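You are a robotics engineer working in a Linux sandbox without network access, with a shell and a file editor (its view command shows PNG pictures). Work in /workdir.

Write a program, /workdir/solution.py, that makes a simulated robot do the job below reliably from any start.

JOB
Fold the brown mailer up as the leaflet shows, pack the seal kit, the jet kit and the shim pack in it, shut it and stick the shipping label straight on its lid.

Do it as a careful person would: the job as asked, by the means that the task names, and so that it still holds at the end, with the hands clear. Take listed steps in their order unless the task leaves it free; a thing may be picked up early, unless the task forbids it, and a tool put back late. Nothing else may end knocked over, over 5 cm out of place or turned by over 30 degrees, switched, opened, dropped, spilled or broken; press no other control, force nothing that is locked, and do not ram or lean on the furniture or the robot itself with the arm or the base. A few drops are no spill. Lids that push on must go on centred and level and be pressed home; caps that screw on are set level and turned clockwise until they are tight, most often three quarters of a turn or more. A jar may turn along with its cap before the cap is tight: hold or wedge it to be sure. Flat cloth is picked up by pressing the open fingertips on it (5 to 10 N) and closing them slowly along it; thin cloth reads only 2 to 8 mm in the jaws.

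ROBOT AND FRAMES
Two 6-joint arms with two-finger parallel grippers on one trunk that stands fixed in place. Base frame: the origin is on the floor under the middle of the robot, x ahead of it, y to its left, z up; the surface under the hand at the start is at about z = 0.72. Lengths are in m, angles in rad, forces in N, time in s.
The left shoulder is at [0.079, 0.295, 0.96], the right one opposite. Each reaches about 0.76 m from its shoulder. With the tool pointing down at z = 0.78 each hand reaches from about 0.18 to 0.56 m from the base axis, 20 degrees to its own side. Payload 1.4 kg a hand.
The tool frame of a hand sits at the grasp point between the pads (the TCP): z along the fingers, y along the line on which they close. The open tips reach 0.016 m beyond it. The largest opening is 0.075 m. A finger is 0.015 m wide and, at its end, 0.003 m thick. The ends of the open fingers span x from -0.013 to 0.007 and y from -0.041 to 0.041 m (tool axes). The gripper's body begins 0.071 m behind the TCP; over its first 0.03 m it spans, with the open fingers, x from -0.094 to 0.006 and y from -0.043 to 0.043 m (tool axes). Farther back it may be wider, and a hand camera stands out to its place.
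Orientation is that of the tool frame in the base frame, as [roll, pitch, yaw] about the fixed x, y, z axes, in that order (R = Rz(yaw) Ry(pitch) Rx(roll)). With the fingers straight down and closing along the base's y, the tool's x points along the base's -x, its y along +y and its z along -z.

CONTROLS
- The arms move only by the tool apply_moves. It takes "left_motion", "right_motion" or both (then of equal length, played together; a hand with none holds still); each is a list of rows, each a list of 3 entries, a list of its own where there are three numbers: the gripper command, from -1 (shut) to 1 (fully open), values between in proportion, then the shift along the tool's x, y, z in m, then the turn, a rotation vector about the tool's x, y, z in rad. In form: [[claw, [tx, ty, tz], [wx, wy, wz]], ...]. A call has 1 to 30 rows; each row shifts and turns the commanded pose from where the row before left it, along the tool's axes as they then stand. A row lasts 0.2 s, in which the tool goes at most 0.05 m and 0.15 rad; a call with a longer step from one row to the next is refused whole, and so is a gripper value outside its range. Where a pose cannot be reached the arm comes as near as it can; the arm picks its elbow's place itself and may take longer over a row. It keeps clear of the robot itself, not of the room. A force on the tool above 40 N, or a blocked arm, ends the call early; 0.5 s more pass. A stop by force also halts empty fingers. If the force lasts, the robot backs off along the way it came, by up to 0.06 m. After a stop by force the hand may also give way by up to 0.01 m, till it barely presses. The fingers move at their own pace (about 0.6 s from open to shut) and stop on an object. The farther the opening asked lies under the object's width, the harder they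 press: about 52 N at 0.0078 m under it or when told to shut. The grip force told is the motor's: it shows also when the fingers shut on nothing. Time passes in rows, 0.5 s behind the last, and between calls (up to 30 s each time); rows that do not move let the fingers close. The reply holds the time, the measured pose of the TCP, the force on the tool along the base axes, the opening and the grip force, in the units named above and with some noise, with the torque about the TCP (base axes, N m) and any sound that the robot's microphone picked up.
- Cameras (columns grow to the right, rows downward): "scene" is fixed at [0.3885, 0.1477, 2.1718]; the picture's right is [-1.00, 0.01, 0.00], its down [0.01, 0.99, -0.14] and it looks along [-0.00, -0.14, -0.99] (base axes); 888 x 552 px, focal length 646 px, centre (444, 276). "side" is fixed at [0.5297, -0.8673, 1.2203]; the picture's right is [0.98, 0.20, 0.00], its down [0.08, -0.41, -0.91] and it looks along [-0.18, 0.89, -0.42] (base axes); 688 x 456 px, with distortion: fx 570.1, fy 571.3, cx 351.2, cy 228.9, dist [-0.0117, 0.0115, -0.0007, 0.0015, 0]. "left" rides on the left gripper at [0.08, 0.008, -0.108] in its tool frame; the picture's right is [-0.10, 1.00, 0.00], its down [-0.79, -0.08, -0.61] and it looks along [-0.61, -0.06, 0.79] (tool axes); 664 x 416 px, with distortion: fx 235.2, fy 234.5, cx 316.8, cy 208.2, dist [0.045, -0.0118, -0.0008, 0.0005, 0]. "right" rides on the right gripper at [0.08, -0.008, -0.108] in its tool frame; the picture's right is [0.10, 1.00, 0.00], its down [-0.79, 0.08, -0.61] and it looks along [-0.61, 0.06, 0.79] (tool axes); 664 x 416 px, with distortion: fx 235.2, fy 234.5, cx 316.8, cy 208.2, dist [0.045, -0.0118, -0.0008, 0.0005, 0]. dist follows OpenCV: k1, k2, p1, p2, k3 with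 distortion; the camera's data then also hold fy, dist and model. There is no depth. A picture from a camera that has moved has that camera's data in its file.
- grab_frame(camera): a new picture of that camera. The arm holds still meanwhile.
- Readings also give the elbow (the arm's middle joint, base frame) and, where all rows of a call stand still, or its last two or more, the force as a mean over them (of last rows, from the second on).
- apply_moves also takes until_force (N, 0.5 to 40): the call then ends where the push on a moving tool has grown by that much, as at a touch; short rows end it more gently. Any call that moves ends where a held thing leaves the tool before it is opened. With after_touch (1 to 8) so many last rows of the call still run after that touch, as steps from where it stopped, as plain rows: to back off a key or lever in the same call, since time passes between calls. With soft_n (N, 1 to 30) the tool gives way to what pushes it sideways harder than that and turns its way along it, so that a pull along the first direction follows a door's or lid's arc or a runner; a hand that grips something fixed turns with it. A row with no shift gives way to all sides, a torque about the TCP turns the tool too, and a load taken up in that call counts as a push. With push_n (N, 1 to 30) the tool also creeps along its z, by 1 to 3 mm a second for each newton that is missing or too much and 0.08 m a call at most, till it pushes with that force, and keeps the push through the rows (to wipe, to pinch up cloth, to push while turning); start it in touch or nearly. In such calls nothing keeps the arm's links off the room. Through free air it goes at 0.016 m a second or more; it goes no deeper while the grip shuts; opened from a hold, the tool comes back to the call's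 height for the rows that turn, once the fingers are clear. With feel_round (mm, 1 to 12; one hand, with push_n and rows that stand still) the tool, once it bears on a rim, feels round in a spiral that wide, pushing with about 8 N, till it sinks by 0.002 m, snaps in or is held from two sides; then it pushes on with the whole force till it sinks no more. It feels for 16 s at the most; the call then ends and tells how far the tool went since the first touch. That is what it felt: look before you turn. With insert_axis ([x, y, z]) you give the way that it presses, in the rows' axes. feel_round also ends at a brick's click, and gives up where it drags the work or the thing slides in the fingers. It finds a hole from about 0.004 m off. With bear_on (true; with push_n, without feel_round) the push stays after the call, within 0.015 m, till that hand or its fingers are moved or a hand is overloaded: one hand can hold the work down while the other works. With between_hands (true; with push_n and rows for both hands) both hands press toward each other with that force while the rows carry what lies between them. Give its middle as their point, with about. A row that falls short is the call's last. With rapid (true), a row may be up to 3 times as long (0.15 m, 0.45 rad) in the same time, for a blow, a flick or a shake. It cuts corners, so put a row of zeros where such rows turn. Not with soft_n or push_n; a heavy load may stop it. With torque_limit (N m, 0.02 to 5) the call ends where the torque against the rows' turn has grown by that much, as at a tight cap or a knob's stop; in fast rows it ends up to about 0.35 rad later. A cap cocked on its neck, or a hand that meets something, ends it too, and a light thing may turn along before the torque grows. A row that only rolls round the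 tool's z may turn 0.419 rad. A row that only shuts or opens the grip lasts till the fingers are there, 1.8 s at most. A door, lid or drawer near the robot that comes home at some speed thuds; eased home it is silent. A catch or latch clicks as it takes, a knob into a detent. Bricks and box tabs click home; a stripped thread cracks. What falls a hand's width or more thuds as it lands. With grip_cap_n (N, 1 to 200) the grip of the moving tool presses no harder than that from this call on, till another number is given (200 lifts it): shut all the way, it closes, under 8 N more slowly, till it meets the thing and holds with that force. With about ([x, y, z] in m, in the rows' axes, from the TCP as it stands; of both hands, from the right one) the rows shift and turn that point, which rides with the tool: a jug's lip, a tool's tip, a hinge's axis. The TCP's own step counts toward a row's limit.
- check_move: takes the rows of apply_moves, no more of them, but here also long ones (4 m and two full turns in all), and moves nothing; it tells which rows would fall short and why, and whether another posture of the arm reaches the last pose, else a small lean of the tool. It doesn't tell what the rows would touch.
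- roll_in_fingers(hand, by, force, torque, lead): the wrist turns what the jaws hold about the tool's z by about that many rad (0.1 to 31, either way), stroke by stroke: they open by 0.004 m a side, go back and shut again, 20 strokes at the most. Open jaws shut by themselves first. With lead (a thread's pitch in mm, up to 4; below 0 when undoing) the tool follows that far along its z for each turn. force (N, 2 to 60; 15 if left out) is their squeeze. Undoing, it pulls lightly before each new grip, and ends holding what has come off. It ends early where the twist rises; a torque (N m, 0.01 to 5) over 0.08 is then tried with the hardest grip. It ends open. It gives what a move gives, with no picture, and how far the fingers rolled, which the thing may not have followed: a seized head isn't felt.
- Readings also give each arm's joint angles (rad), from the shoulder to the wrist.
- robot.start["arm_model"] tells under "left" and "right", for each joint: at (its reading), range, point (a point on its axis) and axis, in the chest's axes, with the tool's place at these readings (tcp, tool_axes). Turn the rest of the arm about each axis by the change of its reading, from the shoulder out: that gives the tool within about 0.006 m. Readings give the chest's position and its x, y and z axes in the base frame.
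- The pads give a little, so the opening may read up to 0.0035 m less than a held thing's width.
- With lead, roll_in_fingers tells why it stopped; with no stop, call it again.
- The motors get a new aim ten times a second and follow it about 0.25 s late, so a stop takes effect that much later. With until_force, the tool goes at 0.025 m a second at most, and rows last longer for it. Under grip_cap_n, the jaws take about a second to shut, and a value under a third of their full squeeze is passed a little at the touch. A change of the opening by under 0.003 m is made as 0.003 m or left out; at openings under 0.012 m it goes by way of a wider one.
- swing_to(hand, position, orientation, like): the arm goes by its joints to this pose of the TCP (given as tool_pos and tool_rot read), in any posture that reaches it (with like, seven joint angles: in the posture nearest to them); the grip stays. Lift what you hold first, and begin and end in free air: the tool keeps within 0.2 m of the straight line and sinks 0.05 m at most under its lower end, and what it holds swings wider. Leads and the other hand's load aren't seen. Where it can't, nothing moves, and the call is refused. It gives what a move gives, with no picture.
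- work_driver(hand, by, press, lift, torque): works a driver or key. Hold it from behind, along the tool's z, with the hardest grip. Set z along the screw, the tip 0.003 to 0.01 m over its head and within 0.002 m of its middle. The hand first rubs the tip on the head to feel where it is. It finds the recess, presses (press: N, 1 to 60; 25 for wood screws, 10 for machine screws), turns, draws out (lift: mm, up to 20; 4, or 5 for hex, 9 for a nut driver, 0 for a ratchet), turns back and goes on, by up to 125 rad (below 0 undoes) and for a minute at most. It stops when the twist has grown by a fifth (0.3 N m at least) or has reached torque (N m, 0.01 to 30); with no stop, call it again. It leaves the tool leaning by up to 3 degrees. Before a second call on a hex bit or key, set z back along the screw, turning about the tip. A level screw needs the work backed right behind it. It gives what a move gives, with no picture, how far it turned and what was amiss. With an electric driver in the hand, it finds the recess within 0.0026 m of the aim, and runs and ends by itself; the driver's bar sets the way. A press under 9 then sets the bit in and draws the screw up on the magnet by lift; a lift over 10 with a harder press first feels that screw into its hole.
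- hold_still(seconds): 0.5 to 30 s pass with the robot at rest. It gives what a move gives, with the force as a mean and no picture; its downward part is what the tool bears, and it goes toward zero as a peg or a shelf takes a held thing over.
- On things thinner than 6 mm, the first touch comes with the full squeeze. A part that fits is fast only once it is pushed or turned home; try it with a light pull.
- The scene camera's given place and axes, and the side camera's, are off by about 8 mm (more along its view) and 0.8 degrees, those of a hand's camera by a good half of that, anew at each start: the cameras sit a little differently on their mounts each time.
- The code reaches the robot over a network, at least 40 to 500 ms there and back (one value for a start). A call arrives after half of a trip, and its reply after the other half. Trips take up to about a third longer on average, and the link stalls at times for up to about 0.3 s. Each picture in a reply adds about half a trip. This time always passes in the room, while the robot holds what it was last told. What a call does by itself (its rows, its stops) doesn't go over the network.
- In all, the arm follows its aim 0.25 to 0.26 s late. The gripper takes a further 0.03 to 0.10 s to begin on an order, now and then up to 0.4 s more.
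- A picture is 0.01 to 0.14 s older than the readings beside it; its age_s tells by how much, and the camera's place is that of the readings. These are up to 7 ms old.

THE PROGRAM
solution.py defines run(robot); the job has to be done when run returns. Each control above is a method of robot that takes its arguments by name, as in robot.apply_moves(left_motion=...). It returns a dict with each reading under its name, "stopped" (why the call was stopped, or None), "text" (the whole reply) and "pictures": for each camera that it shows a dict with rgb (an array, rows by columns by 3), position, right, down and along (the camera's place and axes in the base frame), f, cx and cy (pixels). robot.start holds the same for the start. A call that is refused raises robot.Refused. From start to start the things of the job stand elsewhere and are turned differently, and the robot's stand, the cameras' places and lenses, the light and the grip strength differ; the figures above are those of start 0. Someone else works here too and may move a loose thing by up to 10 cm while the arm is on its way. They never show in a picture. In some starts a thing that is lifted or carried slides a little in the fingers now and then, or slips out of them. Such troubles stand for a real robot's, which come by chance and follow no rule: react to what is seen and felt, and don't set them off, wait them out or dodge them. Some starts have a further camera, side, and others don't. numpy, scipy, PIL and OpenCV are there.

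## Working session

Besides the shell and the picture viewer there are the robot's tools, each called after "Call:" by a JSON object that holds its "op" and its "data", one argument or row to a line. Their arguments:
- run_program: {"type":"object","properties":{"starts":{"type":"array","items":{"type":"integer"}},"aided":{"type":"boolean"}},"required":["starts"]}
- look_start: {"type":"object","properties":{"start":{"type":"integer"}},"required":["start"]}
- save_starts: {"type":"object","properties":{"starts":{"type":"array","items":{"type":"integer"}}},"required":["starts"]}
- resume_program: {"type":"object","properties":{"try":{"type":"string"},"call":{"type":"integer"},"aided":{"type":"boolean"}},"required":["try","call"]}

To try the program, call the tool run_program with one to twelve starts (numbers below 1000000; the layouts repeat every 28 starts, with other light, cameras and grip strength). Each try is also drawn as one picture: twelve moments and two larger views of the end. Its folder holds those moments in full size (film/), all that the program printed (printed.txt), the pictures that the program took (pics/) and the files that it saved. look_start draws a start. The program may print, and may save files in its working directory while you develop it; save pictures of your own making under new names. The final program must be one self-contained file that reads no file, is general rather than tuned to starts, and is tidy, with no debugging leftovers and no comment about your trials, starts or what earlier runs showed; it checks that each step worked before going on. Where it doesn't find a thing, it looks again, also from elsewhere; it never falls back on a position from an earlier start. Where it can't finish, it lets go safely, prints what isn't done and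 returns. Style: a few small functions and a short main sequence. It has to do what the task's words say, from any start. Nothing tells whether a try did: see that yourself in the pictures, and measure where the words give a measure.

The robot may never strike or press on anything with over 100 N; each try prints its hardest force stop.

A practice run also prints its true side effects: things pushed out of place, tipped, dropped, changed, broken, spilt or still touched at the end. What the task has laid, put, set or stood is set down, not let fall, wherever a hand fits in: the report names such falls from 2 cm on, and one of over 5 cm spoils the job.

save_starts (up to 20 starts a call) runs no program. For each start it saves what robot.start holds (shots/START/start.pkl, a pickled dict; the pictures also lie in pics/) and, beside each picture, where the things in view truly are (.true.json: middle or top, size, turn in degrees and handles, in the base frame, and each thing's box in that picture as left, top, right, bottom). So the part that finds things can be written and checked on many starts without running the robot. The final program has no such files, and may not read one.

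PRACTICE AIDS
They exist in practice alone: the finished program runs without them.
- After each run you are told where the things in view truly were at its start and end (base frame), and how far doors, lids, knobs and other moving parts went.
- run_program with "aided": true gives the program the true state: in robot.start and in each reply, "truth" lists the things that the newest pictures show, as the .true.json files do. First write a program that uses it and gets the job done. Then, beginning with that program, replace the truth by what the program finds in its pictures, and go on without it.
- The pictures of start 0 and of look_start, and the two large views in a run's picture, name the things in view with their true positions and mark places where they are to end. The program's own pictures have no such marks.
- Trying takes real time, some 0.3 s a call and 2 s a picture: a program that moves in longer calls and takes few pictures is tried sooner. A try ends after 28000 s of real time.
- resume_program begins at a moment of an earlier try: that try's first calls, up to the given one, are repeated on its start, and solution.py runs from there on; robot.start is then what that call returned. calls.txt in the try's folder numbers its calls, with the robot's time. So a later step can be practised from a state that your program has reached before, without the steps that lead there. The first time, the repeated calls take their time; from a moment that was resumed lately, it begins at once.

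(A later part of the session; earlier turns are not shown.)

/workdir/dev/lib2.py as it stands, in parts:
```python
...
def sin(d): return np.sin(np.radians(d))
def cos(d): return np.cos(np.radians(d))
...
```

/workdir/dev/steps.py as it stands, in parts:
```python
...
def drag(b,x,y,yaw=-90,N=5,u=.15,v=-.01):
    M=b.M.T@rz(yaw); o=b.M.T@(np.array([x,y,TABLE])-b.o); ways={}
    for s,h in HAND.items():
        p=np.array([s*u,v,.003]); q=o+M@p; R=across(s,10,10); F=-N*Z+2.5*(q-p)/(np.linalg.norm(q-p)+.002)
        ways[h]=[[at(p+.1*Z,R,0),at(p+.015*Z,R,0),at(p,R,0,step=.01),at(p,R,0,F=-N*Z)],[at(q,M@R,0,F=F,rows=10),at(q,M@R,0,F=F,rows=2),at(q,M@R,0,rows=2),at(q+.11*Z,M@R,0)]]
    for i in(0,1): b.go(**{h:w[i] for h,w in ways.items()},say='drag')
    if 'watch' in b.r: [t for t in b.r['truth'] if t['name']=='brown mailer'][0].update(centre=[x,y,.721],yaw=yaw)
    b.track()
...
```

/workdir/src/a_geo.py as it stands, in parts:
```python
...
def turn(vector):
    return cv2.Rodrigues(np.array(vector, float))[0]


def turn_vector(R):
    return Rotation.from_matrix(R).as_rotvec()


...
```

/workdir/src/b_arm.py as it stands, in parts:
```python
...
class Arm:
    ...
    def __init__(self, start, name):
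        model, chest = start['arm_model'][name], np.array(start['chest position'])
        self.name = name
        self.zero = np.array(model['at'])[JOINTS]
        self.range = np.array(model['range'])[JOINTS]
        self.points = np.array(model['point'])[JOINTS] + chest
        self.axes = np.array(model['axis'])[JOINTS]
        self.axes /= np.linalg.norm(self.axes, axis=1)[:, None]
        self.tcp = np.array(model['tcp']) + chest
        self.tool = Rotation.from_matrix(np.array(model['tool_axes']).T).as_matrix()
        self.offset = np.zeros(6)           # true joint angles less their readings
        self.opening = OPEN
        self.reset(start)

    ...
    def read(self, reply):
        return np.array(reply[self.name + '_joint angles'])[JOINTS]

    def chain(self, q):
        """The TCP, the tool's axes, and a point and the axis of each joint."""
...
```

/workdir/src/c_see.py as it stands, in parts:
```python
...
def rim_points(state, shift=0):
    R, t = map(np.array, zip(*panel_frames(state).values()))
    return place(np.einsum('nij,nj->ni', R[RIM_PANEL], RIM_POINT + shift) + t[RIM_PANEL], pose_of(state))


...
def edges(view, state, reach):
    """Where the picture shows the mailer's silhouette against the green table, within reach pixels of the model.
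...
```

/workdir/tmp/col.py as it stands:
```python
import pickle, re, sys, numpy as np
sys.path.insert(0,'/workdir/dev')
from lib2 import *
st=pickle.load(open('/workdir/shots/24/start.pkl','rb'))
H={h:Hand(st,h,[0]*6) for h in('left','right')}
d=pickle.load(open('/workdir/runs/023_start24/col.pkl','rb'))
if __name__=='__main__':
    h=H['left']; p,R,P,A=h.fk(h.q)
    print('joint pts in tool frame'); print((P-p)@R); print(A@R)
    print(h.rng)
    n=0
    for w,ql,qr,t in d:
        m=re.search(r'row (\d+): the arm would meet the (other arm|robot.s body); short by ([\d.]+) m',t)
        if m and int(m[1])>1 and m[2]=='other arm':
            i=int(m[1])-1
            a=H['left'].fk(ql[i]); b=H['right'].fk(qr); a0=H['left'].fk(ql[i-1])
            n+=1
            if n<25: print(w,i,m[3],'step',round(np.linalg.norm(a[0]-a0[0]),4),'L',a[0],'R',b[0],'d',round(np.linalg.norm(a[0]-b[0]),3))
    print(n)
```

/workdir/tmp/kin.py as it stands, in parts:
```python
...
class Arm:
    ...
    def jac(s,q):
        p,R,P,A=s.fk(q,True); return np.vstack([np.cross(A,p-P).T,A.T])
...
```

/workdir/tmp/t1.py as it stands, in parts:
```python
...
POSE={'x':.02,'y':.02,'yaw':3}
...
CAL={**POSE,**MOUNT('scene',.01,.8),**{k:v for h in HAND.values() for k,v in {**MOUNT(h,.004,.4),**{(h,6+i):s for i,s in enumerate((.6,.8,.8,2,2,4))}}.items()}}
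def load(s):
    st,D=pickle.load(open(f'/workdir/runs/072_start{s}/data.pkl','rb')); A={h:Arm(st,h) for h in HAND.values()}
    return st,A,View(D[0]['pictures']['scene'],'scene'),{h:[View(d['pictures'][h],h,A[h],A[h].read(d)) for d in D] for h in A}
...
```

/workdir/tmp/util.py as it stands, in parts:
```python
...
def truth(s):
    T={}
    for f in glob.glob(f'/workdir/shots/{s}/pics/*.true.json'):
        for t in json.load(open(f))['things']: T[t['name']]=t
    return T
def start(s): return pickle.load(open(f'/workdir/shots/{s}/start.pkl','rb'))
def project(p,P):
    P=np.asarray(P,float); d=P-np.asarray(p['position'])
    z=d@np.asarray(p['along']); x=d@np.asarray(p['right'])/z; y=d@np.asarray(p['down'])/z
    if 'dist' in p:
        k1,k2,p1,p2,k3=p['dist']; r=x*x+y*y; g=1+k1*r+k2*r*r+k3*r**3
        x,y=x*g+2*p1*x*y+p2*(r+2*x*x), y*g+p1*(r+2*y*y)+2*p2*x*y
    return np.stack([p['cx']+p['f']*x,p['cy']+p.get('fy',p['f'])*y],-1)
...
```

```bash
cd /workdir; cat tmp/t1.py; cat solution.py | tail -60; cat tmp/util.py; cat tmp/col3.py | head -60; cat tmp/col4.py
```

```text
import pickle,time,sys
for f in('a_geo','b_arm','c_see'): exec(open(f'/workdir/src/{f}.py').read())
np.set_printoptions(linewidth=200,suppress=True,precision=1)
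POSE={'x':.02,'y':.02,'yaw':3}
MOUNT=lambda c,a,b:{(c,i):(a if i<3 else b) for i in range(6)}
CAL={**POSE,**MOUNT('scene',.01,.8),**{k:v for h in HAND.values() for k,v in {**MOUNT(h,.004,.4),**{(h,6+i):s for i,s in enumerate((.6,.8,.8,2,2,4))}}.items()}}
def load(s):
    st,D=pickle.load(open(f'/workdir/runs/072_start{s}/data.pkl','rb')); A={h:Arm(st,h) for h in HAND.values()}
    return st,A,View(D[0]['pictures']['scene'],'scene'),{h:[View(d['pictures'][h],h,A[h],A[h].read(d)) for d in D] for h in A}
def tiperr(v,S):
    S2,n=fit([v],S,{(v.name,i):(.02 if i<3 else 3) for i in range(6)},(5,3,3))
    tip=v.arm.chain(v.q+np.radians([S[v.name,6+i] for i in range(6)])); tip=tip[0]+TIP*tip[1][:,2]
    v.aim(S); loc=v.axes.T@(tip-v.eye); R=v.axes; v.aim(S2)
    return np.r_[(v.eye+v.axes@loc-tip)*1000,np.degrees(turn_vector(v.axes@R.T)),n]
if __name__=='__main__':
  for s in(24,13,6):
    st,A,sc,VW=load(s); t=time.time()
    pose,c=search(sc.aim({}),sc.card,outlines({}),(.36,-.05,0),.25,np.arange(-180,0,3),.005,border=3); print(s,pose*[1000,1000,1],c,time.time()-t)
    S=dict(zip(('x','y','yaw'),pose)); S,n=fit([sc],S,POSE,(5,3))
    S,n=fit([sc]+VW['left']+VW['right'],S,CAL,(30,20,12,8,5,3,3)); print(time.time()-t,pose_of(S)*[1000,1000,1],n)
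    for h in('scene','left','right'): print(h,np.array([S.get((h,i),0) for i in range(12)])*([1000]*3+[1]*9))
    for h in A:
        E=np.array([tiperr(v,S) for v in VW[h]]); print(h,E[:,:6].std(0),np.abs(E[:,:6]).max(0))
        if s==24: print(E.T)
def close(b,r=.046):
    def K(L,ta,l,w=.03,k=1,**o):
        N=.23/r*k; T=(.24-N*(.119*cos(ta)+r))/(.119*sin(ta)); a=L+ta
        return at(on('tuck flap',{**BOX,'lid':L,'tuck flap':ta},.0,.2515+r,-.00135),along(1,20,l),w,V,F=N*(-V*cos(a)-Z*sin(a))+T*(Z*cos(a)-V*sin(a)),**o)
    P=lambda L,N=0,h=0,**o:at(on('lid',{**BOX,'lid':L},-.025,.1326+.034,-.00135)+h*Z,along(-1,45,-8),0,F=-N*(Z+.3*V*cos(L)),**o)
    b.mv(1,[tuck_grip(1,a,F=-4*Z) for a in np.linspace(0,75,6)],say='turn',fold={'tuck flap':75})
    b.mv(1,[K(2,80,72,.016,rows=2),K(5,92,58),K(15,95,48)],say='open',fold={'tuck flap':95,'lid':15})
    b.go(right=[K(30,92,45,k=.8,step=.012),K(45,88,45,k=.65,step=.012),K(45,88,45,k=.65)],left=[dict(P(45,h=.1),p=P(45)['p']+[-.12,.02,.08],rows=3)],say='down',fold={'tuck flap':88,'lid':45})
    b.mv(-1,[P(45,h=.04),P(45,h=.008,step=.015),P(48,4,step=.006)],say='land')
    b.go(right=[K(47,100,45,step=.008),K(49,114,45,step=.008),K(49,114,45)],left=[P(48,4),P(49,6)],say='tuck in',fold={'tuck flap':114,'lid':49})
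    b.go(right=[K(58,113,45,rows=3),K(68,110,45,rows=3)],left=[P(58,8,rows=3),P(68,9,rows=3)],say='enter',fold={'tuck flap':110,'lid':68})
    b.go(right=[b.here(1,(0,-.015,.01),rows=2),b.here(1,(.02,-.03,.08),rows=3)],left=[P(75,12,rows=2),P(90,16,rows=3),P(90,16,rows=3)],say='shut',fold={'tuck flap':90,'lid':90})
    b.mv(-1,[P(90,0,rows=2),P(90,0,.08)],say='off')
def pack(b,name,u):
    t=[t for t in b.r['truth'] if t['name']==name][0]; w=t['size'][1]; c=np.array(t['centre'])-.003*Z
    H=b.H['left']; yaw=(t['yaw']+90)%180-90
    for tilt in(0,8,16,24):
        R=rz(yaw-90)@across(1,-tilt*np.sign(yaw)*1,32)
        if H.ik(c+.06*Z,R,H.q)[1]<1e-4 and H.ik(c,R,H.q)[1]<1e-4 and H.ik(c+[.015,0,0],R,H.q)[1]<1e-4: break
    print(name,tilt)
    b.mv(-1,[b.W(at((-.25,-.02,.12),across(1,0,32),w+.022)),at(c+.09*Z,R,w+.022),at(c+.03*Z,R,w+.022,step=.02),at(c+.03*Z,R,w+.022,rows=2),at(c,R,w+.022,step=.01),at(c-.002*Z,R,w+.022,rows=3),at(c-.002*Z,R,0,rows=6)],world=True,say='grip',grip_cap_n=15)
    s=np.sign(u); P=across(1,-12*s,32)
    b.mv(-1,[at(c+.03*Z,R,0,step=.015),at(c+.1*Z,R,0),b.W(at((-.25,-.02,.115),P,0)),b.W(at((u,-.003,.105),P,0)),b.W(at((u,-.003,.105),P,0,rows=2))],world=True,say='over')
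    z=.012 if s else .016
    b.mv(-1,[at((u,-.003,.035),P,0,step=.02),at((u,-.003,z),P,0,step=.008),at((u,-.003,z),P,0,rows=2),at((u,-.003,z),P,w+.007,rows=4)],say='down')
    b.mv(-1,[at((u,-.003,.04),P,w+.007,step=.015),at((u,-.003,.11),P,w+.007),at((-.17,-.003,.12),P,w+.007)],say='up')
    b.pic('scene'); t=[t for t in b.r['truth'] if t['name']==name]
    if t: print(name,b.M.T@(t[0]['centre']-b.o),t[0]['yaw'],t[0]['tilt'])
def lab(b):
    if 'watch' in b.r: return
    t=[t for t in b.r['truth'] if t['name']=='shipping label']
    if t: t=t[0]; print('   label',1000*b.M.T@(t['centre']-b.o),t['yaw'],t['tilt'],t['foot_top_z'])
def label(b,u=.02,top=.0725):
    t=[t for t in b.r['truth'] if t['name']=='shipping label'][0]; M=rz(t['yaw']+90); c=np.array(t['centre']); G=lambda p:ry(p-90)@rz(90)@DOWN
    L=lambda d,z,w,p=25,**k:at(c+M@[d,0,z],M@G(p),w,**k)
    b.mv(1,[L(-.07,.1,.03,30),L(-.07,.02,.03),L(-.033,0,.03,step=.012),L(-.033,0,.03,rows=3),L(-.033,0,0,rows=4)],world=True,say='pinch',grip_cap_n=200)
    b.mv(1,[L(-.04,.015,0,step=.005),L(-.06,.08,0)],world=True,say='lift'); lab(b)
    P=lambda v,z,w=0,p=36,**k:at((u,v,top+z),rz(90)@G(p),w,**k)
    b.mv(1,[P(-.028,.08),P(-.026,.05),P(-.026,.05,rows=3)],say='over'); lab(b)
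    b.mv(1,[P(-.030,.025,step=.008),P(-.033,.004,step=.006),P(-.033,.004,rows=3)],say='lay'); lab(b); b.pic('side')
    Q=lambda v,z=0,N=0,w=0,du=0,**k:at((u+du,v,top+z),along(-1,35,0,45),w,F=-N*Z,**k)
    b.mv(-1,[Q(.035,.06),Q(.035,.015),Q(.035,0,step=.008),Q(.035,0,8,rows=3),Q(.035,.01,rows=2),Q(.018,.01),Q(.018,0,rows=2),Q(.018,0,8,rows=3),Q(.018,.01,rows=2),Q(0,.01),Q(0,rows=2),Q(0,0,14,rows=3)],say='press'); lab(b)
    b.mv(1,[P(-.033,.006,.01,rows=3),P(-.055,.006,.01,40,step=.005),P(-.055,.006,.01,40,rows=3)],say='slide'); lab(b)
    b.mv(1,[P(-.07,.006,.01,50,step=.01),P(-.07,.05,.01,50)],say='slide'); lab(b); b.pic('side')
    b.mv(-1,[Q(0,rows=3),Q(0,.02,step=.01),Q(0,.05,du=-.08),Q(0,.012,du=-.08),Q(0,du=-.08,step=.008),Q(0,0,15,du=-.08)],say='hold'); lab(b)
    W=lambda v,z=0,N=0,w=0,T=0,**k:at((u,v,top+z),along(1,25,0,45),w,F=-N*Z+T*V,**k)
    b.mv(1,[W(0,.06),W(.035,.015),W(.035,step=.008),W(.035,0,6),W(-.041,0,6,T=-5,step=.008),W(-.041,0,6,T=-5,rows=2),W(-.041,rows=2),W(-.041,.06)],say='wipe'); lab(b)
    b.mv(-1,[Q(0,du=-.08,rows=3),Q(0,.08,du=-.15)],say='off'); b.pic('side','scene'); lab(b)
def run(robot):
    b=Bot.__new__(Bot); b.robot=robot; b.r=robot.start; b.seen={}; b.fold={}
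    b.H={h:Hand(robot.start,h,[0]*6) for h in('left','right')}; b.o=np.array([.33,0,TABLE]); b.M=rz(-90)
    PO=lambda s:[(.25,0,.17,along(s,20)),(.2,-.02,.13,across(s,10,10)),(.15,0,.10,across(s,0,35)),(.22,0,.11,across(s,40,25)),(.15,.08,.14,along(s,57)),(.14,-.06,.10,along(s,10,-10)),
      (.3,.1,.12,along(s,10,10,45)),(.14,.12,.2,along(s,35,0,45)),(.35,.05,.12,along(s,0,0,0)),(.13,-.02,.08,along(s,20,-35)),(.25,.18,.12,along(s,-5,25,20)),(.14,.05,.22,along(s,40,30)),(.18,.13,.1,across(s,0,20)),(.3,-.03,.2,along(s,25,-10,30)),(.25,0,.17,along(s,20))]
    D=[]
    for i in range(15):
        b.go(**{h:[at((s*u,v,z),R,.075 if i%3 else 0),at((s*u,v,z),R,.075 if i%3 else 0,rows=2)] for s,h in HAND.items() for u,v,z,R in[PO(s)[i]]})
        D.append({k:v for k,v in b.r.items() if k not in('text','watch')}); D[-1]['cmd']={h:H.cmd for h,H in b.H.items()}
        if 'watch' not in b.r: D[-1]['pictures']={c:robot.grab_frame(camera=c)['pictures'][c] for c in['left','right']+['scene']*(i in(0,14))}
    if 'watch' not in b.r:
        print(time.time()-T0); pickle.dump((robot.start,D),open('data.pkl','wb'))
import cv2, numpy as np, json, glob, pickle
def truth(s):
    T={}
    for f in glob.glob(f'/workdir/shots/{s}/pics/*.true.json'):
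        for t in json.load(open(f))['things']: T[t['name']]=t
    return T
def start(s): return pickle.load(open(f'/workdir/shots/{s}/start.pkl','rb'))
def project(p,P):
    P=np.asarray(P,float); d=P-np.asarray(p['position'])
    z=d@np.asarray(p['along']); x=d@np.asarray(p['right'])/z; y=d@np.asarray(p['down'])/z
    if 'dist' in p:
        k1,k2,p1,p2,k3=p['dist']; r=x*x+y*y; g=1+k1*r+k2*r*r+k3*r**3
        x,y=x*g+2*p1*x*y+p2*(r+2*x*x), y*g+p1*(r+2*y*y)+2*p2*x*y
    return np.stack([p['cx']+p['f']*x,p['cy']+p.get('fy',p['f'])*y],-1)
def ortho(p,o,ex,ey,us,vs):
    U,V=np.meshgrid(us,vs)
    P=np.asarray(o)+U[...,None]*np.asarray(ex)+V[...,None]*np.asarray(ey)
    m=project(p,P).astype(np.float32)
    return cv2.remap(p['rgb'],m[...,0],m[...,1],cv2.INTER_CUBIC)
"""fit capsule model of the controller's arm-arm check"""
from col import *
from scipy.optimize import least_squares
def frames(H,q):
    R=np.eye(3); t=np.zeros(3); o=[]
    for i in range(6):
        Ri=rotv(H.ax[i]*(q[i]-H.at[i])); t=t+R@(H.pt[i]-Ri@H.pt[i]); R=R@Ri; o.append((R,t))
    p,Rt,P,A=H.fk(q); c5=p+Rt@[-.044,0,-.1663]
    F5=np.c_[A[4],np.cross(A[5],A[4]),A[5]]          # link 5: x = j5 axis, z = j6 axis (up the hand)
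    F4=np.c_[A[4],A[3],np.cross(A[4],A[3])]          # link 4
    e=(P[3]-P[2]); e-=A[3]*(e@A[3]); e/=np.linalg.norm(e); F3=np.c_[e,A[3],np.cross(e,A[3])]
    e=(P[2]-P[1]); e-=A[3]*(e@A[3]); e/=np.linalg.norm(e); F2=np.c_[e,A[3],np.cross(e,A[3])]
    ce=P[2]+A[3]*((P[3]-P[2])@A[3])
    return [(Rt,p),(F5,c5),(F4,c5),(F3,P[3]),(F2,ce)]
# frame, a, b, r, mirror(finger)
X0=[(0,[-.002,.002,.012],[-.01,.012,-.06],.008,1),(0,[-.006,.002,.008],[-.06,.012,-.05],.008,1),
    (0,[-.02,-.025,-.085],[-.02,.025,-.085],.025,0),(0,[-.075,-.025,-.08],[-.075,.025,-.08],.025,0),
    (0,[-.044,0,-.10],[-.044,0,-.12],.02,0),(0,[.0,0,-.12],[.08,0,-.12],.015,0),
    (1,[-.015,0,0],[.015,0,0],.03,0),(2,[.045,0,0],[.07,0,0],.032,0),(2,[0,-.02,.074],[0,.02,.074],.033,0),(2,[.05,0,0],[.03,0,.07],.02,0),
    (3,[0,0,0],[-.25,0,0],.035,0),(4,[0,0,0],[-.26,0,0],.04,0)]
x0=np.array([[*a,*b,r] for f,a,b,r,m in X0])
def caps(x,Fr,w):
    A=[];B=[];r=[]
    for (f,_,_,_,m),v in zip(X0,x):
        R,p=Fr[f]
        for s in((1,-1) if m else (1,)):
            o=np.array([0,w/2*m,0]); k=np.array([1,s,1])
            A.append(p+R@((v[:3]+o)*k)); B.append(p+R@((v[3:6]+o)*k)); r.append(v[6])
    return np.array(A),np.array(B),np.array(r)
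def segd(a,b):
    p,d1=a[0][:,None],(a[1]-a[0])[:,None]; q,d2=b[0][None],(b[1]-b[0])[None]; r=p-q
    A=(d1*d1).sum(-1); E=(d2*d2).sum(-1); F=(d2*r).sum(-1); C=(d1*r).sum(-1); B=(d1*d2).sum(-1)
    s=np.clip((B*F-C*E)/(A*E-B*B+1e-12),0,1); t=np.clip((B*s+F)/E,0,1); s=np.clip((B*t-C)/A,0,1)
    return np.linalg.norm(r+s[...,None]*d1-t[...,None]*d2,axis=-1)-a[2][:,None]-b[2][None]
if __name__=='__main__':
    h=H['left']; Fr=frames(h,h.q); P=h.fk(h.q)[2]; print('j4 in link4',(P[3]-Fr[2][1])@Fr[2][0],'j5',(P[4]-Fr[2][1])@Fr[2][0])
    X0[8]=(2,[(P[3]-Fr[2][1])@Fr[2][0]][0]+[0,-.02,0],[(P[3]-Fr[2][1])@Fr[2][0]][0]+[0,.02,0],.035,0); x0[8,:3]=X0[8][1]; x0[8,3:6]=X0[8][2]
    S=[]
    for w,ql,qr,t in d:
        m=re.search(r'row (\d+): the arm would meet the (other arm|robot.s body); short by ([\d.]+) m',t)
        fr=frames(H['right'],qr)
        if m and int(m[1])>1 and m[2]=='other arm':
            i=int(m[1])-1; f=min(1,float(m[3])/.0101); S.append((frames(h,ql[i]+(ql[i-1]-ql[i])*f),fr,w,1))
        elif not m and 'short' not in t: S+=[(frames(h,ql[k]),fr,w,0) for k in(-1,-6)]
    def res(x):
        x=x.reshape(x0.shape); o=[]
        for a,b,w,k in S:
            D=segd(caps(x,a,w),caps(x,b,w)).min(); o.append(D if k else min(D,0))
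        return np.r_[o,.12*(x-x0).ravel()]
    r=least_squares(res,x0.ravel(),loss='soft_l1',f_scale=.004,max_nfev=25); x=r.x.reshape(x0.shape)
    e=res(r.x)[:len(S)]*1000; print(np.round(x*1000)); print('rms',e.std(),np.sort(e.round())[[0,1,2,3,-4,-3,-2,-1]]); np.save('caps.npy',x)
from col3 import *
x=np.load('/workdir/tmp/caps.npy'); h=H['left']
def slab(c):
    t=np.linspace(0,1,9)[:,None,None]; P=c[0]+(c[1]-c[0])*t
    dx=P[...,0]-.15; dz=P[...,2]-.82
    D=np.where((dx<0)&(dz<0),np.maximum(dx,dz),np.hypot(np.maximum(dx,0),np.maximum(dz,0))).min(0)-c[2]
    return D[:-1]
if __name__=='__main__':
  o=[]
  for w,ql,qr,t in d:
    m=re.search(r'row (\d+): the arm would meet the (other arm|robot.s body); short by ([\d.]+) m',t)
    if m and int(m[1])>1 and m[2]!='other arm':
        i=int(m[1])-1; st_=np.linalg.norm(h.fk(ql[i])[0]-h.fk(ql[i-1])[0]); f=min(1,float(m[3])/st_); q=ql[i]+(ql[i-1]-ql[i])*f
        D=slab(caps(x,frames(h,q),w)); o.append((int(D.argmin()),round(D.min()*1000),m[3],h.fk(q)[0].round(2)))
  from itertools import groupby
  for k,g in groupby(sorted(o,key=lambda a:a[:2]),key=lambda x:x[0]): print(k,[x[1] for x in g])
  print([a for a in o if a[1]>45][:10])
```

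```bash
cd /workdir; cat > tmp/t2.py <<'E'
from t1 import *
import json
sys.path.insert(0,'/workdir/tmp')
from util import truth
out={}
for s in(24,13,6):
    st,A,sc,VW=load(s); D=pickle.load(open(f'/workdir/runs/072_start{s}/data.pkl','rb'))[1]
    t=truth(s)['brown mailer']; S={'x':t['centre'][0],'y':t['centre'][1],'yaw':t['yaw']}
    C={k:v for k,v in CAL.items() if k not in POSE}
    S,n=fit([sc]+VW['left']+VW['right'],S,C,(30,20,12,8,5,3,3))
    for h in A:
        L=[]
        for v,d in zip(VW[h],D):
            keys={(v.name,i):(.02 if i<3 else 3) for i in range(6)}
            S2,n=fit([v],S,keys,(8,5,3,3,3)); v.aim(S2)
            i,normal,seen=edges(v,S2,3); P=rim_points(S2)[i]; r=(v.project(P)*normal).sum(1)-seen; ok=np.abs(r)<1.2
            L.append(dict(q=v.q,cmd=d['cmd'][h],p=v.p,R=v.R,lens=v.lens,P=P[ok],normal=normal[ok],seen=seen[ok],eye=v.eye,axes=v.axes,rms=r[ok].std()))
        out[s,h]=(st['arm_model'],st['chest position'],L,{k:v for k,v in S.items() if k[0]==h})
        print(s,h,[len(l['P']) for l in L],np.mean([l['rms'] for l in L]))
pickle.dump(out,open('/workdir/tmp/pnp2.pkl','wb'))
E
cd tmp; time python3 t2.py; python3 - <<'E'
import pickle,numpy as np
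st=pickle.load(open('/workdir/shots/24/start.pkl','rb'))
m=st['arm_model']['left']
for k,v in m.items(): print(k,v)
E
```

```text
24 right [217, 214, 149, 147, 152, 116, 193, 171, 81, 76, 163, 153, 117, 211, 231] 0.3086613064586374
24 left [205, 159, 141, 153, 199, 137, 191, 177, 45, 85, 131, 162, 110, 168, 223] 0.3225815262192347
13 right [205, 122, 146, 147, 229, 181, 210, 199, 55, 155, 102, 214, 103, 184, 233] 0.3286911465768106
13 left [218, 179, 156, 154, 137, 118, 166, 144, 112, 103, 128, 122, 110, 232, 233] 0.34818018312723614
6 right [187, 196, 158, 155, 133, 89, 168, 156, 74, 79, 151, 130, 128, 203, 192] 0.29112265955633027
6 left [197, 191, 141, 161, 180, 148, 185, 184, 60, 130, 149, 182, 117, 181, 216] 0.3251271458955554
at [-0.80739, 0.06021, 0.0, 1.786, 1.28386, 1.5797, -0.80634]
range [[-2.58309, 3.01942], [-1.53589, 2.05949], [0.0, 0.0], [0.03491, 3.05433], [-1.53589, 1.53589], [0.03491, 3.10669], [-2.05949, 2.05949]]
point [[0.06, 0.3, -0.0409], [0.0738, 0.3144, 0.0], [0.0738, 0.3144, 0.0], [0.0848, 0.3259, 0.2635], [0.2591, 0.508, 0.2546], [0.287, 0.5372, 0.1811], [0.2597, 0.5092, 0.1453]]
axis [[0.0, 0.0, -1.0], [-0.7225, 0.6914, 0.0], [0.0, 0.0, 0.0], [-0.7225, 0.6914, 0.0], [-0.7225, 0.6914, 0.0], [0.6913, 0.7225, 0.0114], [-0.0014, -0.0144, 0.9999]]
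slides [False, False, False, False, False, False, False]
tcp [0.2159, 0.511, 0.0143]
tool_axes [[-1.0, -0.0012, -0.0015], [-0.0012, 0.9999, 0.0144], [0.0014, 0.0144, -0.9999]]
real	0m12.000s
user	0m13.810s
sys	0m0.690s
```

```bash
cd /workdir/tmp; cat > t3.py <<'E'
import pickle,sys
for f in('a_geo','b_arm'): exec(open(f'/workdir/src/{f}.py').read())
from scipy.optimize import least_squares
np.set_printoptions(linewidth=200,suppress=True,precision=2)
O=pickle.load(open('pnp2.pkl','rb'))
def grav(arm,q):
    p,R,P,A=arm.chain(q)
    C=[(P[1]+P[2])/2,(P[2]+P[3])/2,(P[3]+P[4])/2,P[5],p+R@[-.03,0,-.09]]; m=[1.47,.98,.47,.4,.7]
    return np.array([sum(m[k]*A[j]@np.cross(C[k]-P[j],[0,0,-9.81]) for k in range(max(j-1,0),5)) for j in range(6)])
def run(key,terms,verbose=0):
    am,ch,L,S=O[key]; h=key[1]
    arm=Arm({'arm_model':am,'chest position':ch,h+'_joint angles':am[h]['at']},h)
    prev=np.array(am[h]['at'])[JOINTS]
    for l in L:
        l['tau']=grav(arm,l['q']); l['dir']=np.sign(l['q']-prev); prev=l['q']; l['err']=l['cmd']-l['q']
    def dq(x,l):
        d=x[6:12].copy(); i=12
        for t in terms:
            f={'sag':l['tau']*[0,.1,.1,1,1,0],'dir':l['dir'],'err':np.clip(l['err']*KK/.3,-1,1),'sign':np.tanh(l['tau']/.1)*[0,0,0,1,1,1],'scale':l['q']-arm.range.mean(1),'sin':np.sin(l['q']),'cos':np.cos(l['q'])}[t]
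            d+=x[i:i+6]*f; i+=6
        return np.radians(d)
    def cam(x,l):
        tcp,tool=arm.chain(l['q']+dq(x,l))[:2]
        return tcp+tool@(l['p']+x[:3]),tool@turn(np.radians(x[3:6]))@l['R'],tcp+TIP*tool[:,2]
    sig=np.r_[[.004]*3,[.4]*3,.6,.8,.8,2,2,4,[1]*6*len(terms)]
    def res(z):
        x=z*sig; o=[]
        for l in L:
            e,a,_=cam(x,l); d=(l['P']-e)@a; px=d[:,:2]/d[:,2:]*l['lens'][[0,1],[0,1]]+l['lens'][:2,2]
            o.append(((px*l['normal']).sum(1)-l['seen'])/2.5)
        return np.r_[np.concatenate(o),z]
    r=least_squares(res,np.zeros(len(sig))); x=r.x*sig; E=[]
    for l in L:
        e,a,tip=cam(x,l); E.append(np.r_[(l['eye']+l['axes']@a.T@(tip-e)-tip)*1000,np.degrees(turn_vector(l['axes']@a.T))])
    E=np.array(E); print(key,terms,'px',round(r.fun[:-len(sig)].std()*2.5,2),'tip',E.std(0),'mount',x[:3]*1000,x[3:6],'off',x[6:12])
    for i,t in enumerate(terms): print('     ',t,x[12+6*i:18+6*i])
    return x,E
KK=STIFFNESS
if __name__=='__main__':
  for terms in([],['sag'],['sag','dir'],['sag','dir','sign'],):
    for key in O: run(key,terms)
E
time python3 t3.py
```

```text
(24, 'right') [] px 1.84 tip [1.11 2.84 2.16 0.19 0.28 0.16] mount [-2.76  1.86 -6.14] [-0.25  0.4  -0.01] off [ 0.05  1.79 -1.12  1.42  2.17  3.13]
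(24, 'left') [] px 1.43 tip [1.48 2.52 1.64 0.25 0.34 0.2 ] mount [-4.88  3.26 -5.05] [-0.12 -0.41 -0.09] off [-0.26  0.76 -0.42  0.6   0.77  4.97]
(13, 'right') [] px 0.99 tip [0.83 1.66 0.92 0.16 0.24 0.17] mount [-1.57 -1.56 -6.04] [ 0.41  0.05 -0.05] off [ 0.64  0.6  -0.4  -0.22  2.01  0.71]
(13, 'left') [] px 1.06 tip [1.32 1.46 1.27 0.25 0.3  0.17] mount [ 0.14 -1.17 -4.35] [-0.55 -0.13 -0.05] off [-0.09 -0.23  1.27 -2.24  0.05  0.73]
(6, 'right') [] px 1.65 tip [1.   2.72 1.97 0.24 0.32 0.15] mount [-10.15   0.46   3.66] [-0.43  0.48  0.04] off [-1.    1.48 -0.73  1.21 -1.33  0.01]
(6, 'left') [] px 1.26 tip [1.2  2.25 1.81 0.2  0.23 0.23] mount [-2.53 -1.47 -4.87] [0.27 0.1  0.03] off [-0.56  0.95 -0.27 -0.12 -0.96 -1.99]
(24, 'right') ['sag'] px 1.54 tip [1.18 2.85 1.53 0.17 0.3  0.15] mount [-1.11  2.06 -2.27] [-0.32  0.17 -0.  ] off [ 0.14  2.18 -1.99  2.04  2.32  3.25]
      sag [-0.   -0.67  0.38  0.61  0.33  0.  ]
(24, 'left') ['sag'] px 1.31 tip [1.59 2.52 1.55 0.32 0.35 0.23] mount [-3.1   3.51 -3.01] [-0.02 -0.66 -0.09] off [-0.1   0.81 -0.69  0.8   1.04  5.13]
      sag [ 0.   -0.08 -0.12  0.41 -0.43  0.  ]
(13, 'right') ['sag'] px 0.86 tip [1.07 1.71 0.98 0.19 0.22 0.17] mount [ 0.42 -1.94 -3.4 ] [ 0.29 -0.23 -0.02] off [ 0.81  0.63 -0.99  0.05  2.21  0.82]
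      sag [ 0.   -0.11  0.52  0.27 -0.15  0.  ]
(13, 'left') ['sag'] px 0.86 tip [1.15 0.73 0.94 0.2  0.21 0.18] mount [-0.43  0.07 -1.32] [-0.4  -0.02 -0.05] off [-0.12 -1.65  1.35 -2.09  0.04  0.78]
      sag [0.   0.88 0.55 0.31 0.52 0.  ]
(6, 'right') ['sag'] px 1.39 tip [1.2  2.64 1.55 0.23 0.28 0.15] mount [-8.05  1.1   6.2 ] [-0.41  0.24  0.01] off [-0.87  1.98 -1.6   1.93 -1.12  0.15]
      sag [-0.   -0.55 -0.01  0.51  0.14  0.  ]
(6, 'left') ['sag'] px 1.12 tip [1.25 2.25 1.82 0.23 0.19 0.24] mount [-0.63 -1.28 -1.33] [ 0.4  -0.11  0.03] off [-0.44  0.92 -0.72  0.34 -0.78 -1.88]
      sag [-0.   -0.15 -0.16  0.53  0.06  0.  ]
(24, 'right') ['sag', 'dir'] px 1.03 tip [1.24 1.83 1.44 0.2  0.3  0.29] mount [-0.96  1.23  0.01] [-0.29  0.16 -0.01] off [ 0.33  1.95 -2.22  2.26  2.38  3.28]
      sag [ 0.   -0.59  0.69  0.65 -0.14  0.  ]
      dir [-0.36 -0.03 -0.04 -0.06 -0.02  0.12]
(24, 'left') ['sag', 'dir'] px 1.08 tip [1.79 1.66 1.19 0.33 0.39 0.23] mount [-2.65  3.84 -2.29] [-0.09 -0.79 -0.1 ] off [ 0.16  0.75 -0.9   0.8   1.14  5.2 ]
      sag [ 0.   -0.09  0.42  0.48 -0.38  0.  ]
      dir [-0.26 -0.1  -0.03  0.1   0.04  0.07]
(13, 'right') ['sag', 'dir'] px 0.75 tip [1.17 1.22 0.85 0.18 0.23 0.19] mount [ 0.8  -1.94 -2.66] [ 0.34 -0.29 -0.  ] off [ 1.01  0.5  -1.14  0.06  2.27  0.91]
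      sag [ 0.    0.04  0.73  0.35 -0.17 -0.  ]
      dir [-0.18 -0.04  0.02  0.04 -0.01  0.02]
(13, 'left') ['sag', 'dir'] px 0.64 tip [0.9  0.79 0.79 0.22 0.21 0.1 ] mount [-0.21  0.58 -0.19] [-0.43 -0.02 -0.03] off [-0.04 -1.93  1.28 -1.89  0.06  0.84]
      sag [ 0.    1.11  0.51  0.26  0.34 -0.  ]
      dir [-0.16 -0.03 -0.02 -0.09 -0.02 -0.01]
(6, 'right') ['sag', 'dir'] px 1.06 tip [1.2  1.68 1.45 0.25 0.26 0.23] mount [-7.75  1.15  7.08] [-0.45  0.25  0.02] off [-0.88  1.92 -1.64  2.04 -1.03  0.15]
      sag [-0.   -0.62 -0.08  0.64 -0.18  0.  ]
      dir [-0.27 -0.   -0.01  0.04 -0.03  0.02]
(6, 'left') ['sag', 'dir'] px 0.9 tip [1.66 1.69 1.72 0.26 0.24 0.25] mount [ 0.18 -1.07 -1.1 ] [ 0.19 -0.19  0.02] off [-0.07  0.96 -1.25  0.35 -0.76 -1.72]
      sag [-0.   -0.15  0.97  0.38  0.06 -0.  ]
      dir [-0.24 -0.15 -0.06  0.02  0.02  0.06]
(24, 'right') ['sag', 'dir', 'sign'] px 0.97 tip [1.25 1.82 1.39 0.21 0.24 0.3 ] mount [-1.54  1.39 -0.08] [-0.28  0.25 -0.03] off [ 0.31  1.94 -2.01  2.16  2.35  3.22]
      sag [ 0.   -0.69  0.33  0.49 -0.04 -0.  ]
      dir [-0.36 -0.04 -0.01  0.02 -0.    0.12]
      sign [ 0.   -0.   -0.    0.24  0.02 -0.59]
(24, 'left') ['sag', 'dir', 'sign'] px 1.03 tip [1.66 1.69 1.15 0.3  0.3  0.26] mount [-3.2   3.57 -1.9 ] [-0.05 -0.73 -0.09] off [ 0.07  0.72 -0.63  0.72  1.08  5.1 ]
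      sag [ 0.   -0.18 -0.08  0.46 -0.65  0.  ]
      dir [-0.25 -0.08 -0.01  0.17  0.03  0.1 ]
      sign [ 0.    0.   -0.    0.19  0.15 -0.51]
(13, 'right') ['sag', 'dir', 'sign'] px 0.7 tip [0.99 1.24 0.82 0.17 0.17 0.19] mount [ 0.53 -1.75 -2.16] [ 0.3  -0.29  0.  ] off [ 0.95  0.47 -0.88 -0.02  2.23  0.83]
      sag [-0.    0.04  0.21  0.28 -0.26  0.  ]
      dir [-0.18 -0.04  0.04  0.1  -0.01  0.03]
      sign [-0.    0.    0.    0.2   0.09 -0.23]
(13, 'left') ['sag', 'dir', 'sign'] px 0.63 tip [0.89 0.79 0.77 0.21 0.2  0.1 ] mount [-0.32  0.49 -0.1 ] [-0.42 -0.01 -0.02] off [-0.07 -1.95  1.38 -1.89  0.03  0.81]
      sag [-0.    1.13  0.26  0.19  0.28 -0.  ]
      dir [-0.16 -0.02  0.   -0.05 -0.02 -0.01]
      sign [-0.    0.   -0.    0.1   0.05  0.01]
(6, 'right') ['sag', 'dir', 'sign'] px 1.0 tip [1.28 1.7  1.51 0.23 0.2  0.25] mount [-8.26  1.53  7.35] [-0.46  0.31  0.01] off [-0.97  1.9  -1.42  2.02 -1.06  0.06]
      sag [ 0.   -0.67 -0.6   0.57 -0.5   0.  ]
      dir [-0.27  0.01  0.01  0.12 -0.03  0.05]
      sign [ 0.    0.    0.    0.22  0.15 -0.29]
(6, 'left') ['sag', 'dir', 'sign'] px 0.81 tip [1.45 1.75 1.75 0.21 0.14 0.23] mount [-0.6  -1.39 -0.86] [ 0.25 -0.09  0.02] off [-0.19  0.87 -0.86  0.28 -0.85 -1.87]
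      sag [-0.   -0.1   0.12  0.32 -0.31 -0.  ]
      dir [-0.22 -0.11 -0.01  0.09  0.04  0.05]
      sign [-0.   -0.    0.    0.22  0.2  -0.45]
real	0m7.485s
user	0m14.233s
sys	0m0.084s
```

```bash
cd /workdir/tmp; cat > t4.py <<'E'
from t3 import *
import io,contextlib,itertools,re
for terms in(['sag','err'],['sag','dir','scale'],['sag','dir','sin','cos'],['dir','sin','cos'],['sag','dir','err','sign','scale']):
    b=io.StringIO()
    with contextlib.redirect_stdout(b):
        for key in O: run(key,terms)
    print(terms,re.findall(r'px (\S+)',b.getvalue()))
for key in O: run(key,['sag','dir','sin','cos'])
E
time python3 t4.py
```

```text
['sag', 'err'] ['1.27', '1.07', '0.69', '0.64', '1.17', '0.93']
['sag', 'dir', 'scale'] ['0.82', '1.02', '0.68', '0.61', '0.88', '0.78']
['sag', 'dir', 'sin', 'cos'] ['0.73', '0.79', '0.59', '0.55', '0.72', '0.66']
['dir', 'sin', 'cos'] ['0.74', '0.81', '0.6', '0.66', '0.73', '0.67']
['sag', 'dir', 'err', 'sign', 'scale'] ['0.65', '0.82', '0.5', '0.57', '0.71', '0.55']
(24, 'right') ['sag', 'dir', 'sin', 'cos'] px 0.73 tip [1.02 0.91 1.12 0.17 0.31 0.33] mount [-1.65  2.26 -1.77] [-0.3   0.16 -0.01] off [-0.12  2.25 -1.2   0.52  1.66  2.44]
      sag [ 0.    0.34  0.99 -0.17 -0.   -0.  ]
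      dir [-0.2  -0.03 -0.   -0.02  0.03 -0.19]
      sin [-1.37 -1.35 -0.83  0.45  0.54 -0.54]
      cos [ 0.65 -0.35  0.66  1.67  0.62  0.97]
(24, 'left') ['sag', 'dir', 'sin', 'cos'] px 0.79 tip [1.39 1.11 1.13 0.31 0.38 0.17] mount [-2.88  2.72 -2.52] [-0.11 -0.69 -0.09] off [-1.03  2.62  0.56 -1.95  0.03  4.17]
      sag [-0.    0.73  0.24  0.15  1.14 -0.  ]
      dir [-0.18 -0.14  0.    0.13  0.07 -0.24]
      sin [-0.62 -1.12 -1.41  1.78  1.03 -0.68]
      cos [ 1.27 -2.32  0.36  2.26 -0.13  1.11]
(13, 'right') ['sag', 'dir', 'sin', 'cos'] px 0.59 tip [0.89 0.89 0.79 0.18 0.22 0.19] mount [ 0.14 -1.43 -3.69] [ 0.36 -0.24  0.02] off [ 0.09  1.15 -0.   -1.88  2.12  0.17]
      sag [0.   0.47 0.28 0.11 0.26 0.  ]
      dir [-0.1  -0.05  0.03  0.02 -0.01 -0.14]
      sin [-0.44 -0.78 -0.69  1.04  0.07 -0.41]
      cos [ 1.04 -0.61  0.43  1.38 -0.09  0.78]
(13, 'left') ['sag', 'dir', 'sin', 'cos'] px 0.55 tip [1.06 0.94 0.76 0.22 0.19 0.15] mount [-0.64  0.27  0.24] [-0.51  0.05 -0.01] off [-0.2  -1.18  1.49 -2.82 -0.29  0.15]
      sag [-0.    0.19  0.4   0.76  0.18  0.  ]
      dir [-0.16 -0.04 -0.04 -0.05 -0.01 -0.17]
      sin [-0.13  0.97 -0.11  1.05  0.24 -0.38]
      cos [ 0.12 -0.62 -0.33  0.18  0.38  0.87]
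(6, 'right') ['sag', 'dir', 'sin', 'cos'] px 0.72 tip [1.3  0.92 1.08 0.23 0.33 0.29] mount [-7.15  1.54  5.95] [-0.46  0.19 -0.02] off [-0.47  2.93 -0.53 -0.39 -1.63 -0.17]
      sag [-0.    0.27  0.69 -0.36  1.06 -0.  ]
      dir [-0.16 -0.06  0.03  0.06  0.04 -0.09]
      sin [-1.35 -1.48 -1.23  0.91  0.5  -0.41]
      cos [-0.14 -1.13  0.88  2.54 -0.15  0.3 ]
(6, 'left') ['sag', 'dir', 'sin', 'cos'] px 0.66 tip [1.3  1.2  1.65 0.21 0.19 0.25] mount [-1.01 -1.85 -1.08] [ 0.17 -0.1   0.05] off [-0.89  1.92 -0.42 -1.62 -1.87 -2.48]
      sag [-0.    0.17  0.6   0.13  0.14 -0.  ]
      dir [-0.15 -0.14 -0.04  0.06  0.07 -0.13]
      sin [-0.86 -0.67 -0.57  1.08  0.89 -0.42]
      cos [ 0.89 -1.01  0.32  1.76  0.78  0.82]
real	0m19.938s
user	0m36.859s
sys	0m0.136s
```

```bash
cd /workdir/tmp; cat > t5.py <<'E'
from t3 import *
def rows(key,x):
    am,ch,L,S=O[key]; h=key[1]
    arm=Arm({'arm_model':am,'chest position':ch,h+'_joint angles':am[h]['at']},h); o=[]
    for l in L:
        def res(d):
            tcp,tool=arm.chain(l['q']+np.radians(d))[:2]
            e,a=tcp+tool@(l['p']+x[:3]),tool@turn(np.radians(x[3:6]))@l['R']
            d_=(l['P']-e)@a; px=d_[:,:2]/d_[:,2:]*l['lens'][[0,1],[0,1]]+l['lens'][:2,2]
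            return np.r_[((px*l['normal']).sum(1)-l['seen'])/.5,(d-x[6:12])/2]
        r=least_squares(res,x[6:12]); sd=np.sqrt(np.diag(np.linalg.inv(r.jac.T@r.jac)))
        print(' '.join(f'{a:5.2f}' for a in r.x),'|',' '.join(f'{a:4.2f}' for a in sd),'|',' '.join(f'{a:5.2f}' for a in l['tau'][1:]),'|',' '.join(f'{a:4.0f}' for a in np.degrees(l['q'])),'|',' '.join(f'{a:4.1f}' for a in np.degrees(l['err'])))
for key in[(24,'right'),(24,'left')]:
    x,E=run(key,['sag','dir']); rows(key,x)
E
time python3 t5.py
```

```text
(24, 'right') ['sag', 'dir'] px 1.03 tip [1.24 1.83 1.44 0.2  0.3  0.29] mount [-0.96  1.23  0.01] [-0.29  0.16 -0.01] off [ 0.33  1.95 -2.22  2.26  2.38  3.28]
      sag [ 0.   -0.59  0.69  0.65 -0.14  0.  ]
      dir [-0.36 -0.03 -0.04 -0.06 -0.02  0.12]
 0.67  1.28 -1.01  1.36  2.59  3.91 | 0.06 0.07 0.10 0.09 0.05 0.08 |  5.27  5.01  0.13  0.13 -0.00 |    6    2  119   57   70  -83 |  0.2 -0.2  0.0 -0.1 -0.2 -0.4
 0.21  1.74 -1.71  2.05  2.41  3.38 | 0.05 0.05 0.09 0.10 0.04 0.06 |  5.20  4.86  0.34  0.11 -0.02 |   14    2  129   36   83   16 |  0.2  0.1 -0.1 -0.1  0.4  0.2
-0.36  1.66 -1.59  2.16  2.17  2.67 | 0.19 0.05 0.16 0.31 0.16 0.25 |  4.77  4.67  0.79 -0.15 -0.00 |   36    1  144    6  110   31 |  0.3  0.2  0.1 -0.4  0.3  0.1
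 1.31  0.59 -1.15  1.94  2.99  4.51 | 0.05 0.11 0.09 0.19 0.07 0.07 |  4.49  4.07  0.61  0.40 -0.06 |   -9    3  148    4   50    9 | -0.2  0.3 -0.1 -0.3 -0.3 -0.1
 0.44  1.31 -1.88  2.25  2.63  3.75 | 0.13 0.32 0.60 0.52 0.08 0.26 |  8.00  4.57  0.21  0.50 -0.00 |    3   24  111   39   33  -83 |  0.1  0.4 -0.5  0.2  0.0 -0.2
-0.32  1.50 -2.00  2.63  2.83  2.91 | 0.06 0.04 0.08 0.10 0.05 0.08 |  6.40  4.29 -0.01  0.09 -0.02 |   35   14  122   45   76  -54 |  0.2  0.6 -0.3  0.4  0.3  0.3
 0.83  1.10 -1.56  2.35  2.36  3.79 | 0.03 0.08 0.11 0.08 0.04 0.03 |  8.25  4.96  0.31  0.05  0.00 |   -0   23  105   42   80  -46 |  0.0  0.7 -1.0  0.4  0.3  0.6
 0.17  2.83 -4.05  3.70  2.45  3.10 | 0.06 0.13 0.21 0.14 0.07 0.10 |  9.99  5.31  0.22  0.33 -0.04 |   11   33   75   64   56  -32 |  0.3  0.6 -0.9  0.8 -0.2  0.2
 1.00  1.00 -0.81  1.47  1.83  3.92 | 0.11 0.11 0.16 0.19 0.17 0.12 |  7.11  4.60  0.08 -0.09 -0.00 |   -1   17  114   49   90  -91 | -0.3 -0.4  0.3 -0.4  0.3 -0.4
-0.09  1.26 -2.29  2.39  2.74  3.44 | 0.05 0.08 0.10 0.10 0.06 0.10 |  9.58  3.74 -0.61  0.24 -0.05 |   23   43   92   70   59  -68 | -0.1  0.5 -0.6  0.7 -0.2 -0.1
 0.66  1.44 -1.78  2.66  2.29  3.46 | 0.02 0.05 0.11 0.11 0.04 0.02 |  9.37  5.19  0.65 -0.19  0.04 |   16   29  101   27  101  -56 | -0.2 -0.1  0.0 -0.3  0.2  0.0
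 0.11  1.62 -0.92  1.76  2.50  3.00 | 0.10 0.31 0.50 0.42 0.11 0.19 |  4.01  5.94  1.07  0.19  0.05 |   18  -13  134   19   61  -72 |  0.1 -0.1  0.3 -0.2 -0.1 -0.2
 0.48  1.94 -3.25  4.01  2.30  3.39 | 0.06 0.06 0.16 0.21 0.08 0.07 |  9.14  5.09  0.54 -0.04 -0.00 |   18   28  102   30   96   16 | -0.3  0.6 -0.6  0.4  0.0  0.2
 1.15  1.41 -1.34  1.15  2.08  4.06 | 0.05 0.13 0.17 0.13 0.04 0.08 |  6.17  4.64 -0.34  0.17 -0.04 |   -8   10  106   78   67  -69 | -0.1 -0.0 -0.2 -0.1 -0.1 -0.0
 0.64  1.26 -0.88  1.25  2.51  3.80 | 0.05 0.06 0.10 0.09 0.04 0.06 |  5.24  5.01  0.14  0.14 -0.00 |    6    1  119   57   70  -83 | -0.0  0.1 -0.2 -0.1  0.1 -0.4
(24, 'left') ['sag', 'dir'] px 1.08 tip [1.79 1.66 1.19 0.33 0.39 0.23] mount [-2.65  3.84 -2.29] [-0.09 -0.79 -0.1 ] off [ 0.16  0.75 -0.9   0.8   1.14  5.2 ]
      sag [ 0.   -0.09  0.42  0.48 -0.38  0.  ]
      dir [-0.26 -0.1  -0.03  0.1   0.04  0.07]
 0.25  0.08  0.46 -0.27  1.28  5.37 | 0.08 0.10 0.14 0.14 0.06 0.10 |  5.23  5.01  0.14  0.13 -0.00 |    6    1  119   57   70  -83 | -0.1  0.1 -0.2 -0.1 -0.2 -0.4
-0.56  1.62 -1.43  1.07  0.74  4.44 | 0.07 0.08 0.13 0.17 0.06 0.09 |  5.25  4.87  0.34  0.11 -0.02 |   14    3  129   37   83   16 |  0.1 -0.1  0.5 -0.3  0.3  0.4
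-1.27  0.89 -0.76  0.72  0.03  3.88 | 0.08 0.05 0.08 0.16 0.08 0.08 |  4.81  4.69  0.79 -0.16  0.00 |   37    1  143    7  110   31 |  0.1  0.1  0.6 -0.8  0.1  0.4
 0.31  1.60 -1.75  1.38  0.56  4.85 | 0.05 0.15 0.10 0.18 0.06 0.08 |  4.49  4.07  0.62  0.39 -0.06 |   -9    3  148    4   50   10 | -0.4  0.3 -0.3  0.2 -0.5 -0.6
 0.30 -0.01 -0.51  1.03  1.38  5.61 | 0.05 0.12 0.17 0.19 0.04 0.15 |  8.05  4.57  0.21  0.50  0.00 |    3   24  111   40   33  -84 |  0.1  0.1  0.0 -0.0  0.0  0.1
-0.10  0.15  0.26  0.30  1.74  5.15 | 0.06 0.03 0.06 0.09 0.05 0.08 |  6.44  4.27 -0.02  0.08 -0.02 |   35   15  122   46   76  -54 |  0.2  0.2  0.1  0.1 -0.0  0.2
 0.46  0.94 -1.10  1.01  0.97  5.27 | 0.03 0.09 0.12 0.10 0.04 0.03 |  8.31  4.97  0.31  0.05  0.00 |   -0   23  104   43   80  -46 |  0.0  0.3 -0.2 -0.1  0.3  0.4
 0.27  1.67 -2.52  2.19  1.37  5.08 | 0.05 0.13 0.21 0.15 0.08 0.09 | 10.04  5.29  0.21  0.33 -0.04 |   11   34   74   65   56  -32 |  0.3  0.1 -0.2 -0.0 -0.2  0.5
 0.47  0.96 -0.96  0.73  0.96  4.99 | 0.26 0.43 0.74 0.67 0.37 0.39 |  7.14  4.61  0.09 -0.09 -0.00 |   -1   17  114   49   90  -91 | -0.2 -0.5  0.4 -0.2  0.2 -0.1
-0.01 -0.33  0.23  0.13  2.00  5.46 | 0.04 0.06 0.10 0.12 0.04 0.08 |  9.61  3.74 -0.62  0.24 -0.05 |   22   44   91   70   59  -69 |  0.3  0.3 -0.1  0.2 -0.3  0.7
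 0.25  0.68 -0.10  0.16  0.79  4.99 | 0.02 0.06 0.13 0.13 0.04 0.03 |  9.38  5.19  0.65 -0.19  0.04 |   16   30  101   27  101  -56 | -0.2 -0.2  0.1 -0.3  0.1  0.0
 0.22  0.46  0.15  0.41  1.36  5.17 | 0.27 0.18 0.40 0.35 0.26 0.19 |  4.00  5.95  1.08  0.19  0.05 |   18  -13  134   19   61  -72 |  0.1  0.1  0.2 -0.0 -0.3 -0.1
-0.12  1.38 -2.05  2.02  0.51  4.55 | 0.07 0.09 0.16 0.22 0.10 0.09 |  9.19  5.08  0.54 -0.04 -0.00 |   18   29  102   30   96   16 | -0.3  0.3 -0.3  0.2  0.0  0.2
 0.83  0.71 -0.40 -0.32  0.95  5.76 | 0.06 0.17 0.21 0.19 0.05 0.10 |  6.14  4.65 -0.33  0.17 -0.03 |   -8   10  106   77   67  -68 | -0.5  0.2 -0.6  0.3 -0.1 -0.4
 0.10  0.15  0.46 -0.25  1.11  5.25 | 0.06 0.08 0.12 0.12 0.05 0.08 |  5.27  5.01  0.13  0.14 -0.00 |    6    2  119   58   70  -83 | -0.1 -0.2  0.2 -0.5  0.0 -0.4
real	0m1.257s
user	0m2.049s
sys	0m0.044s
```

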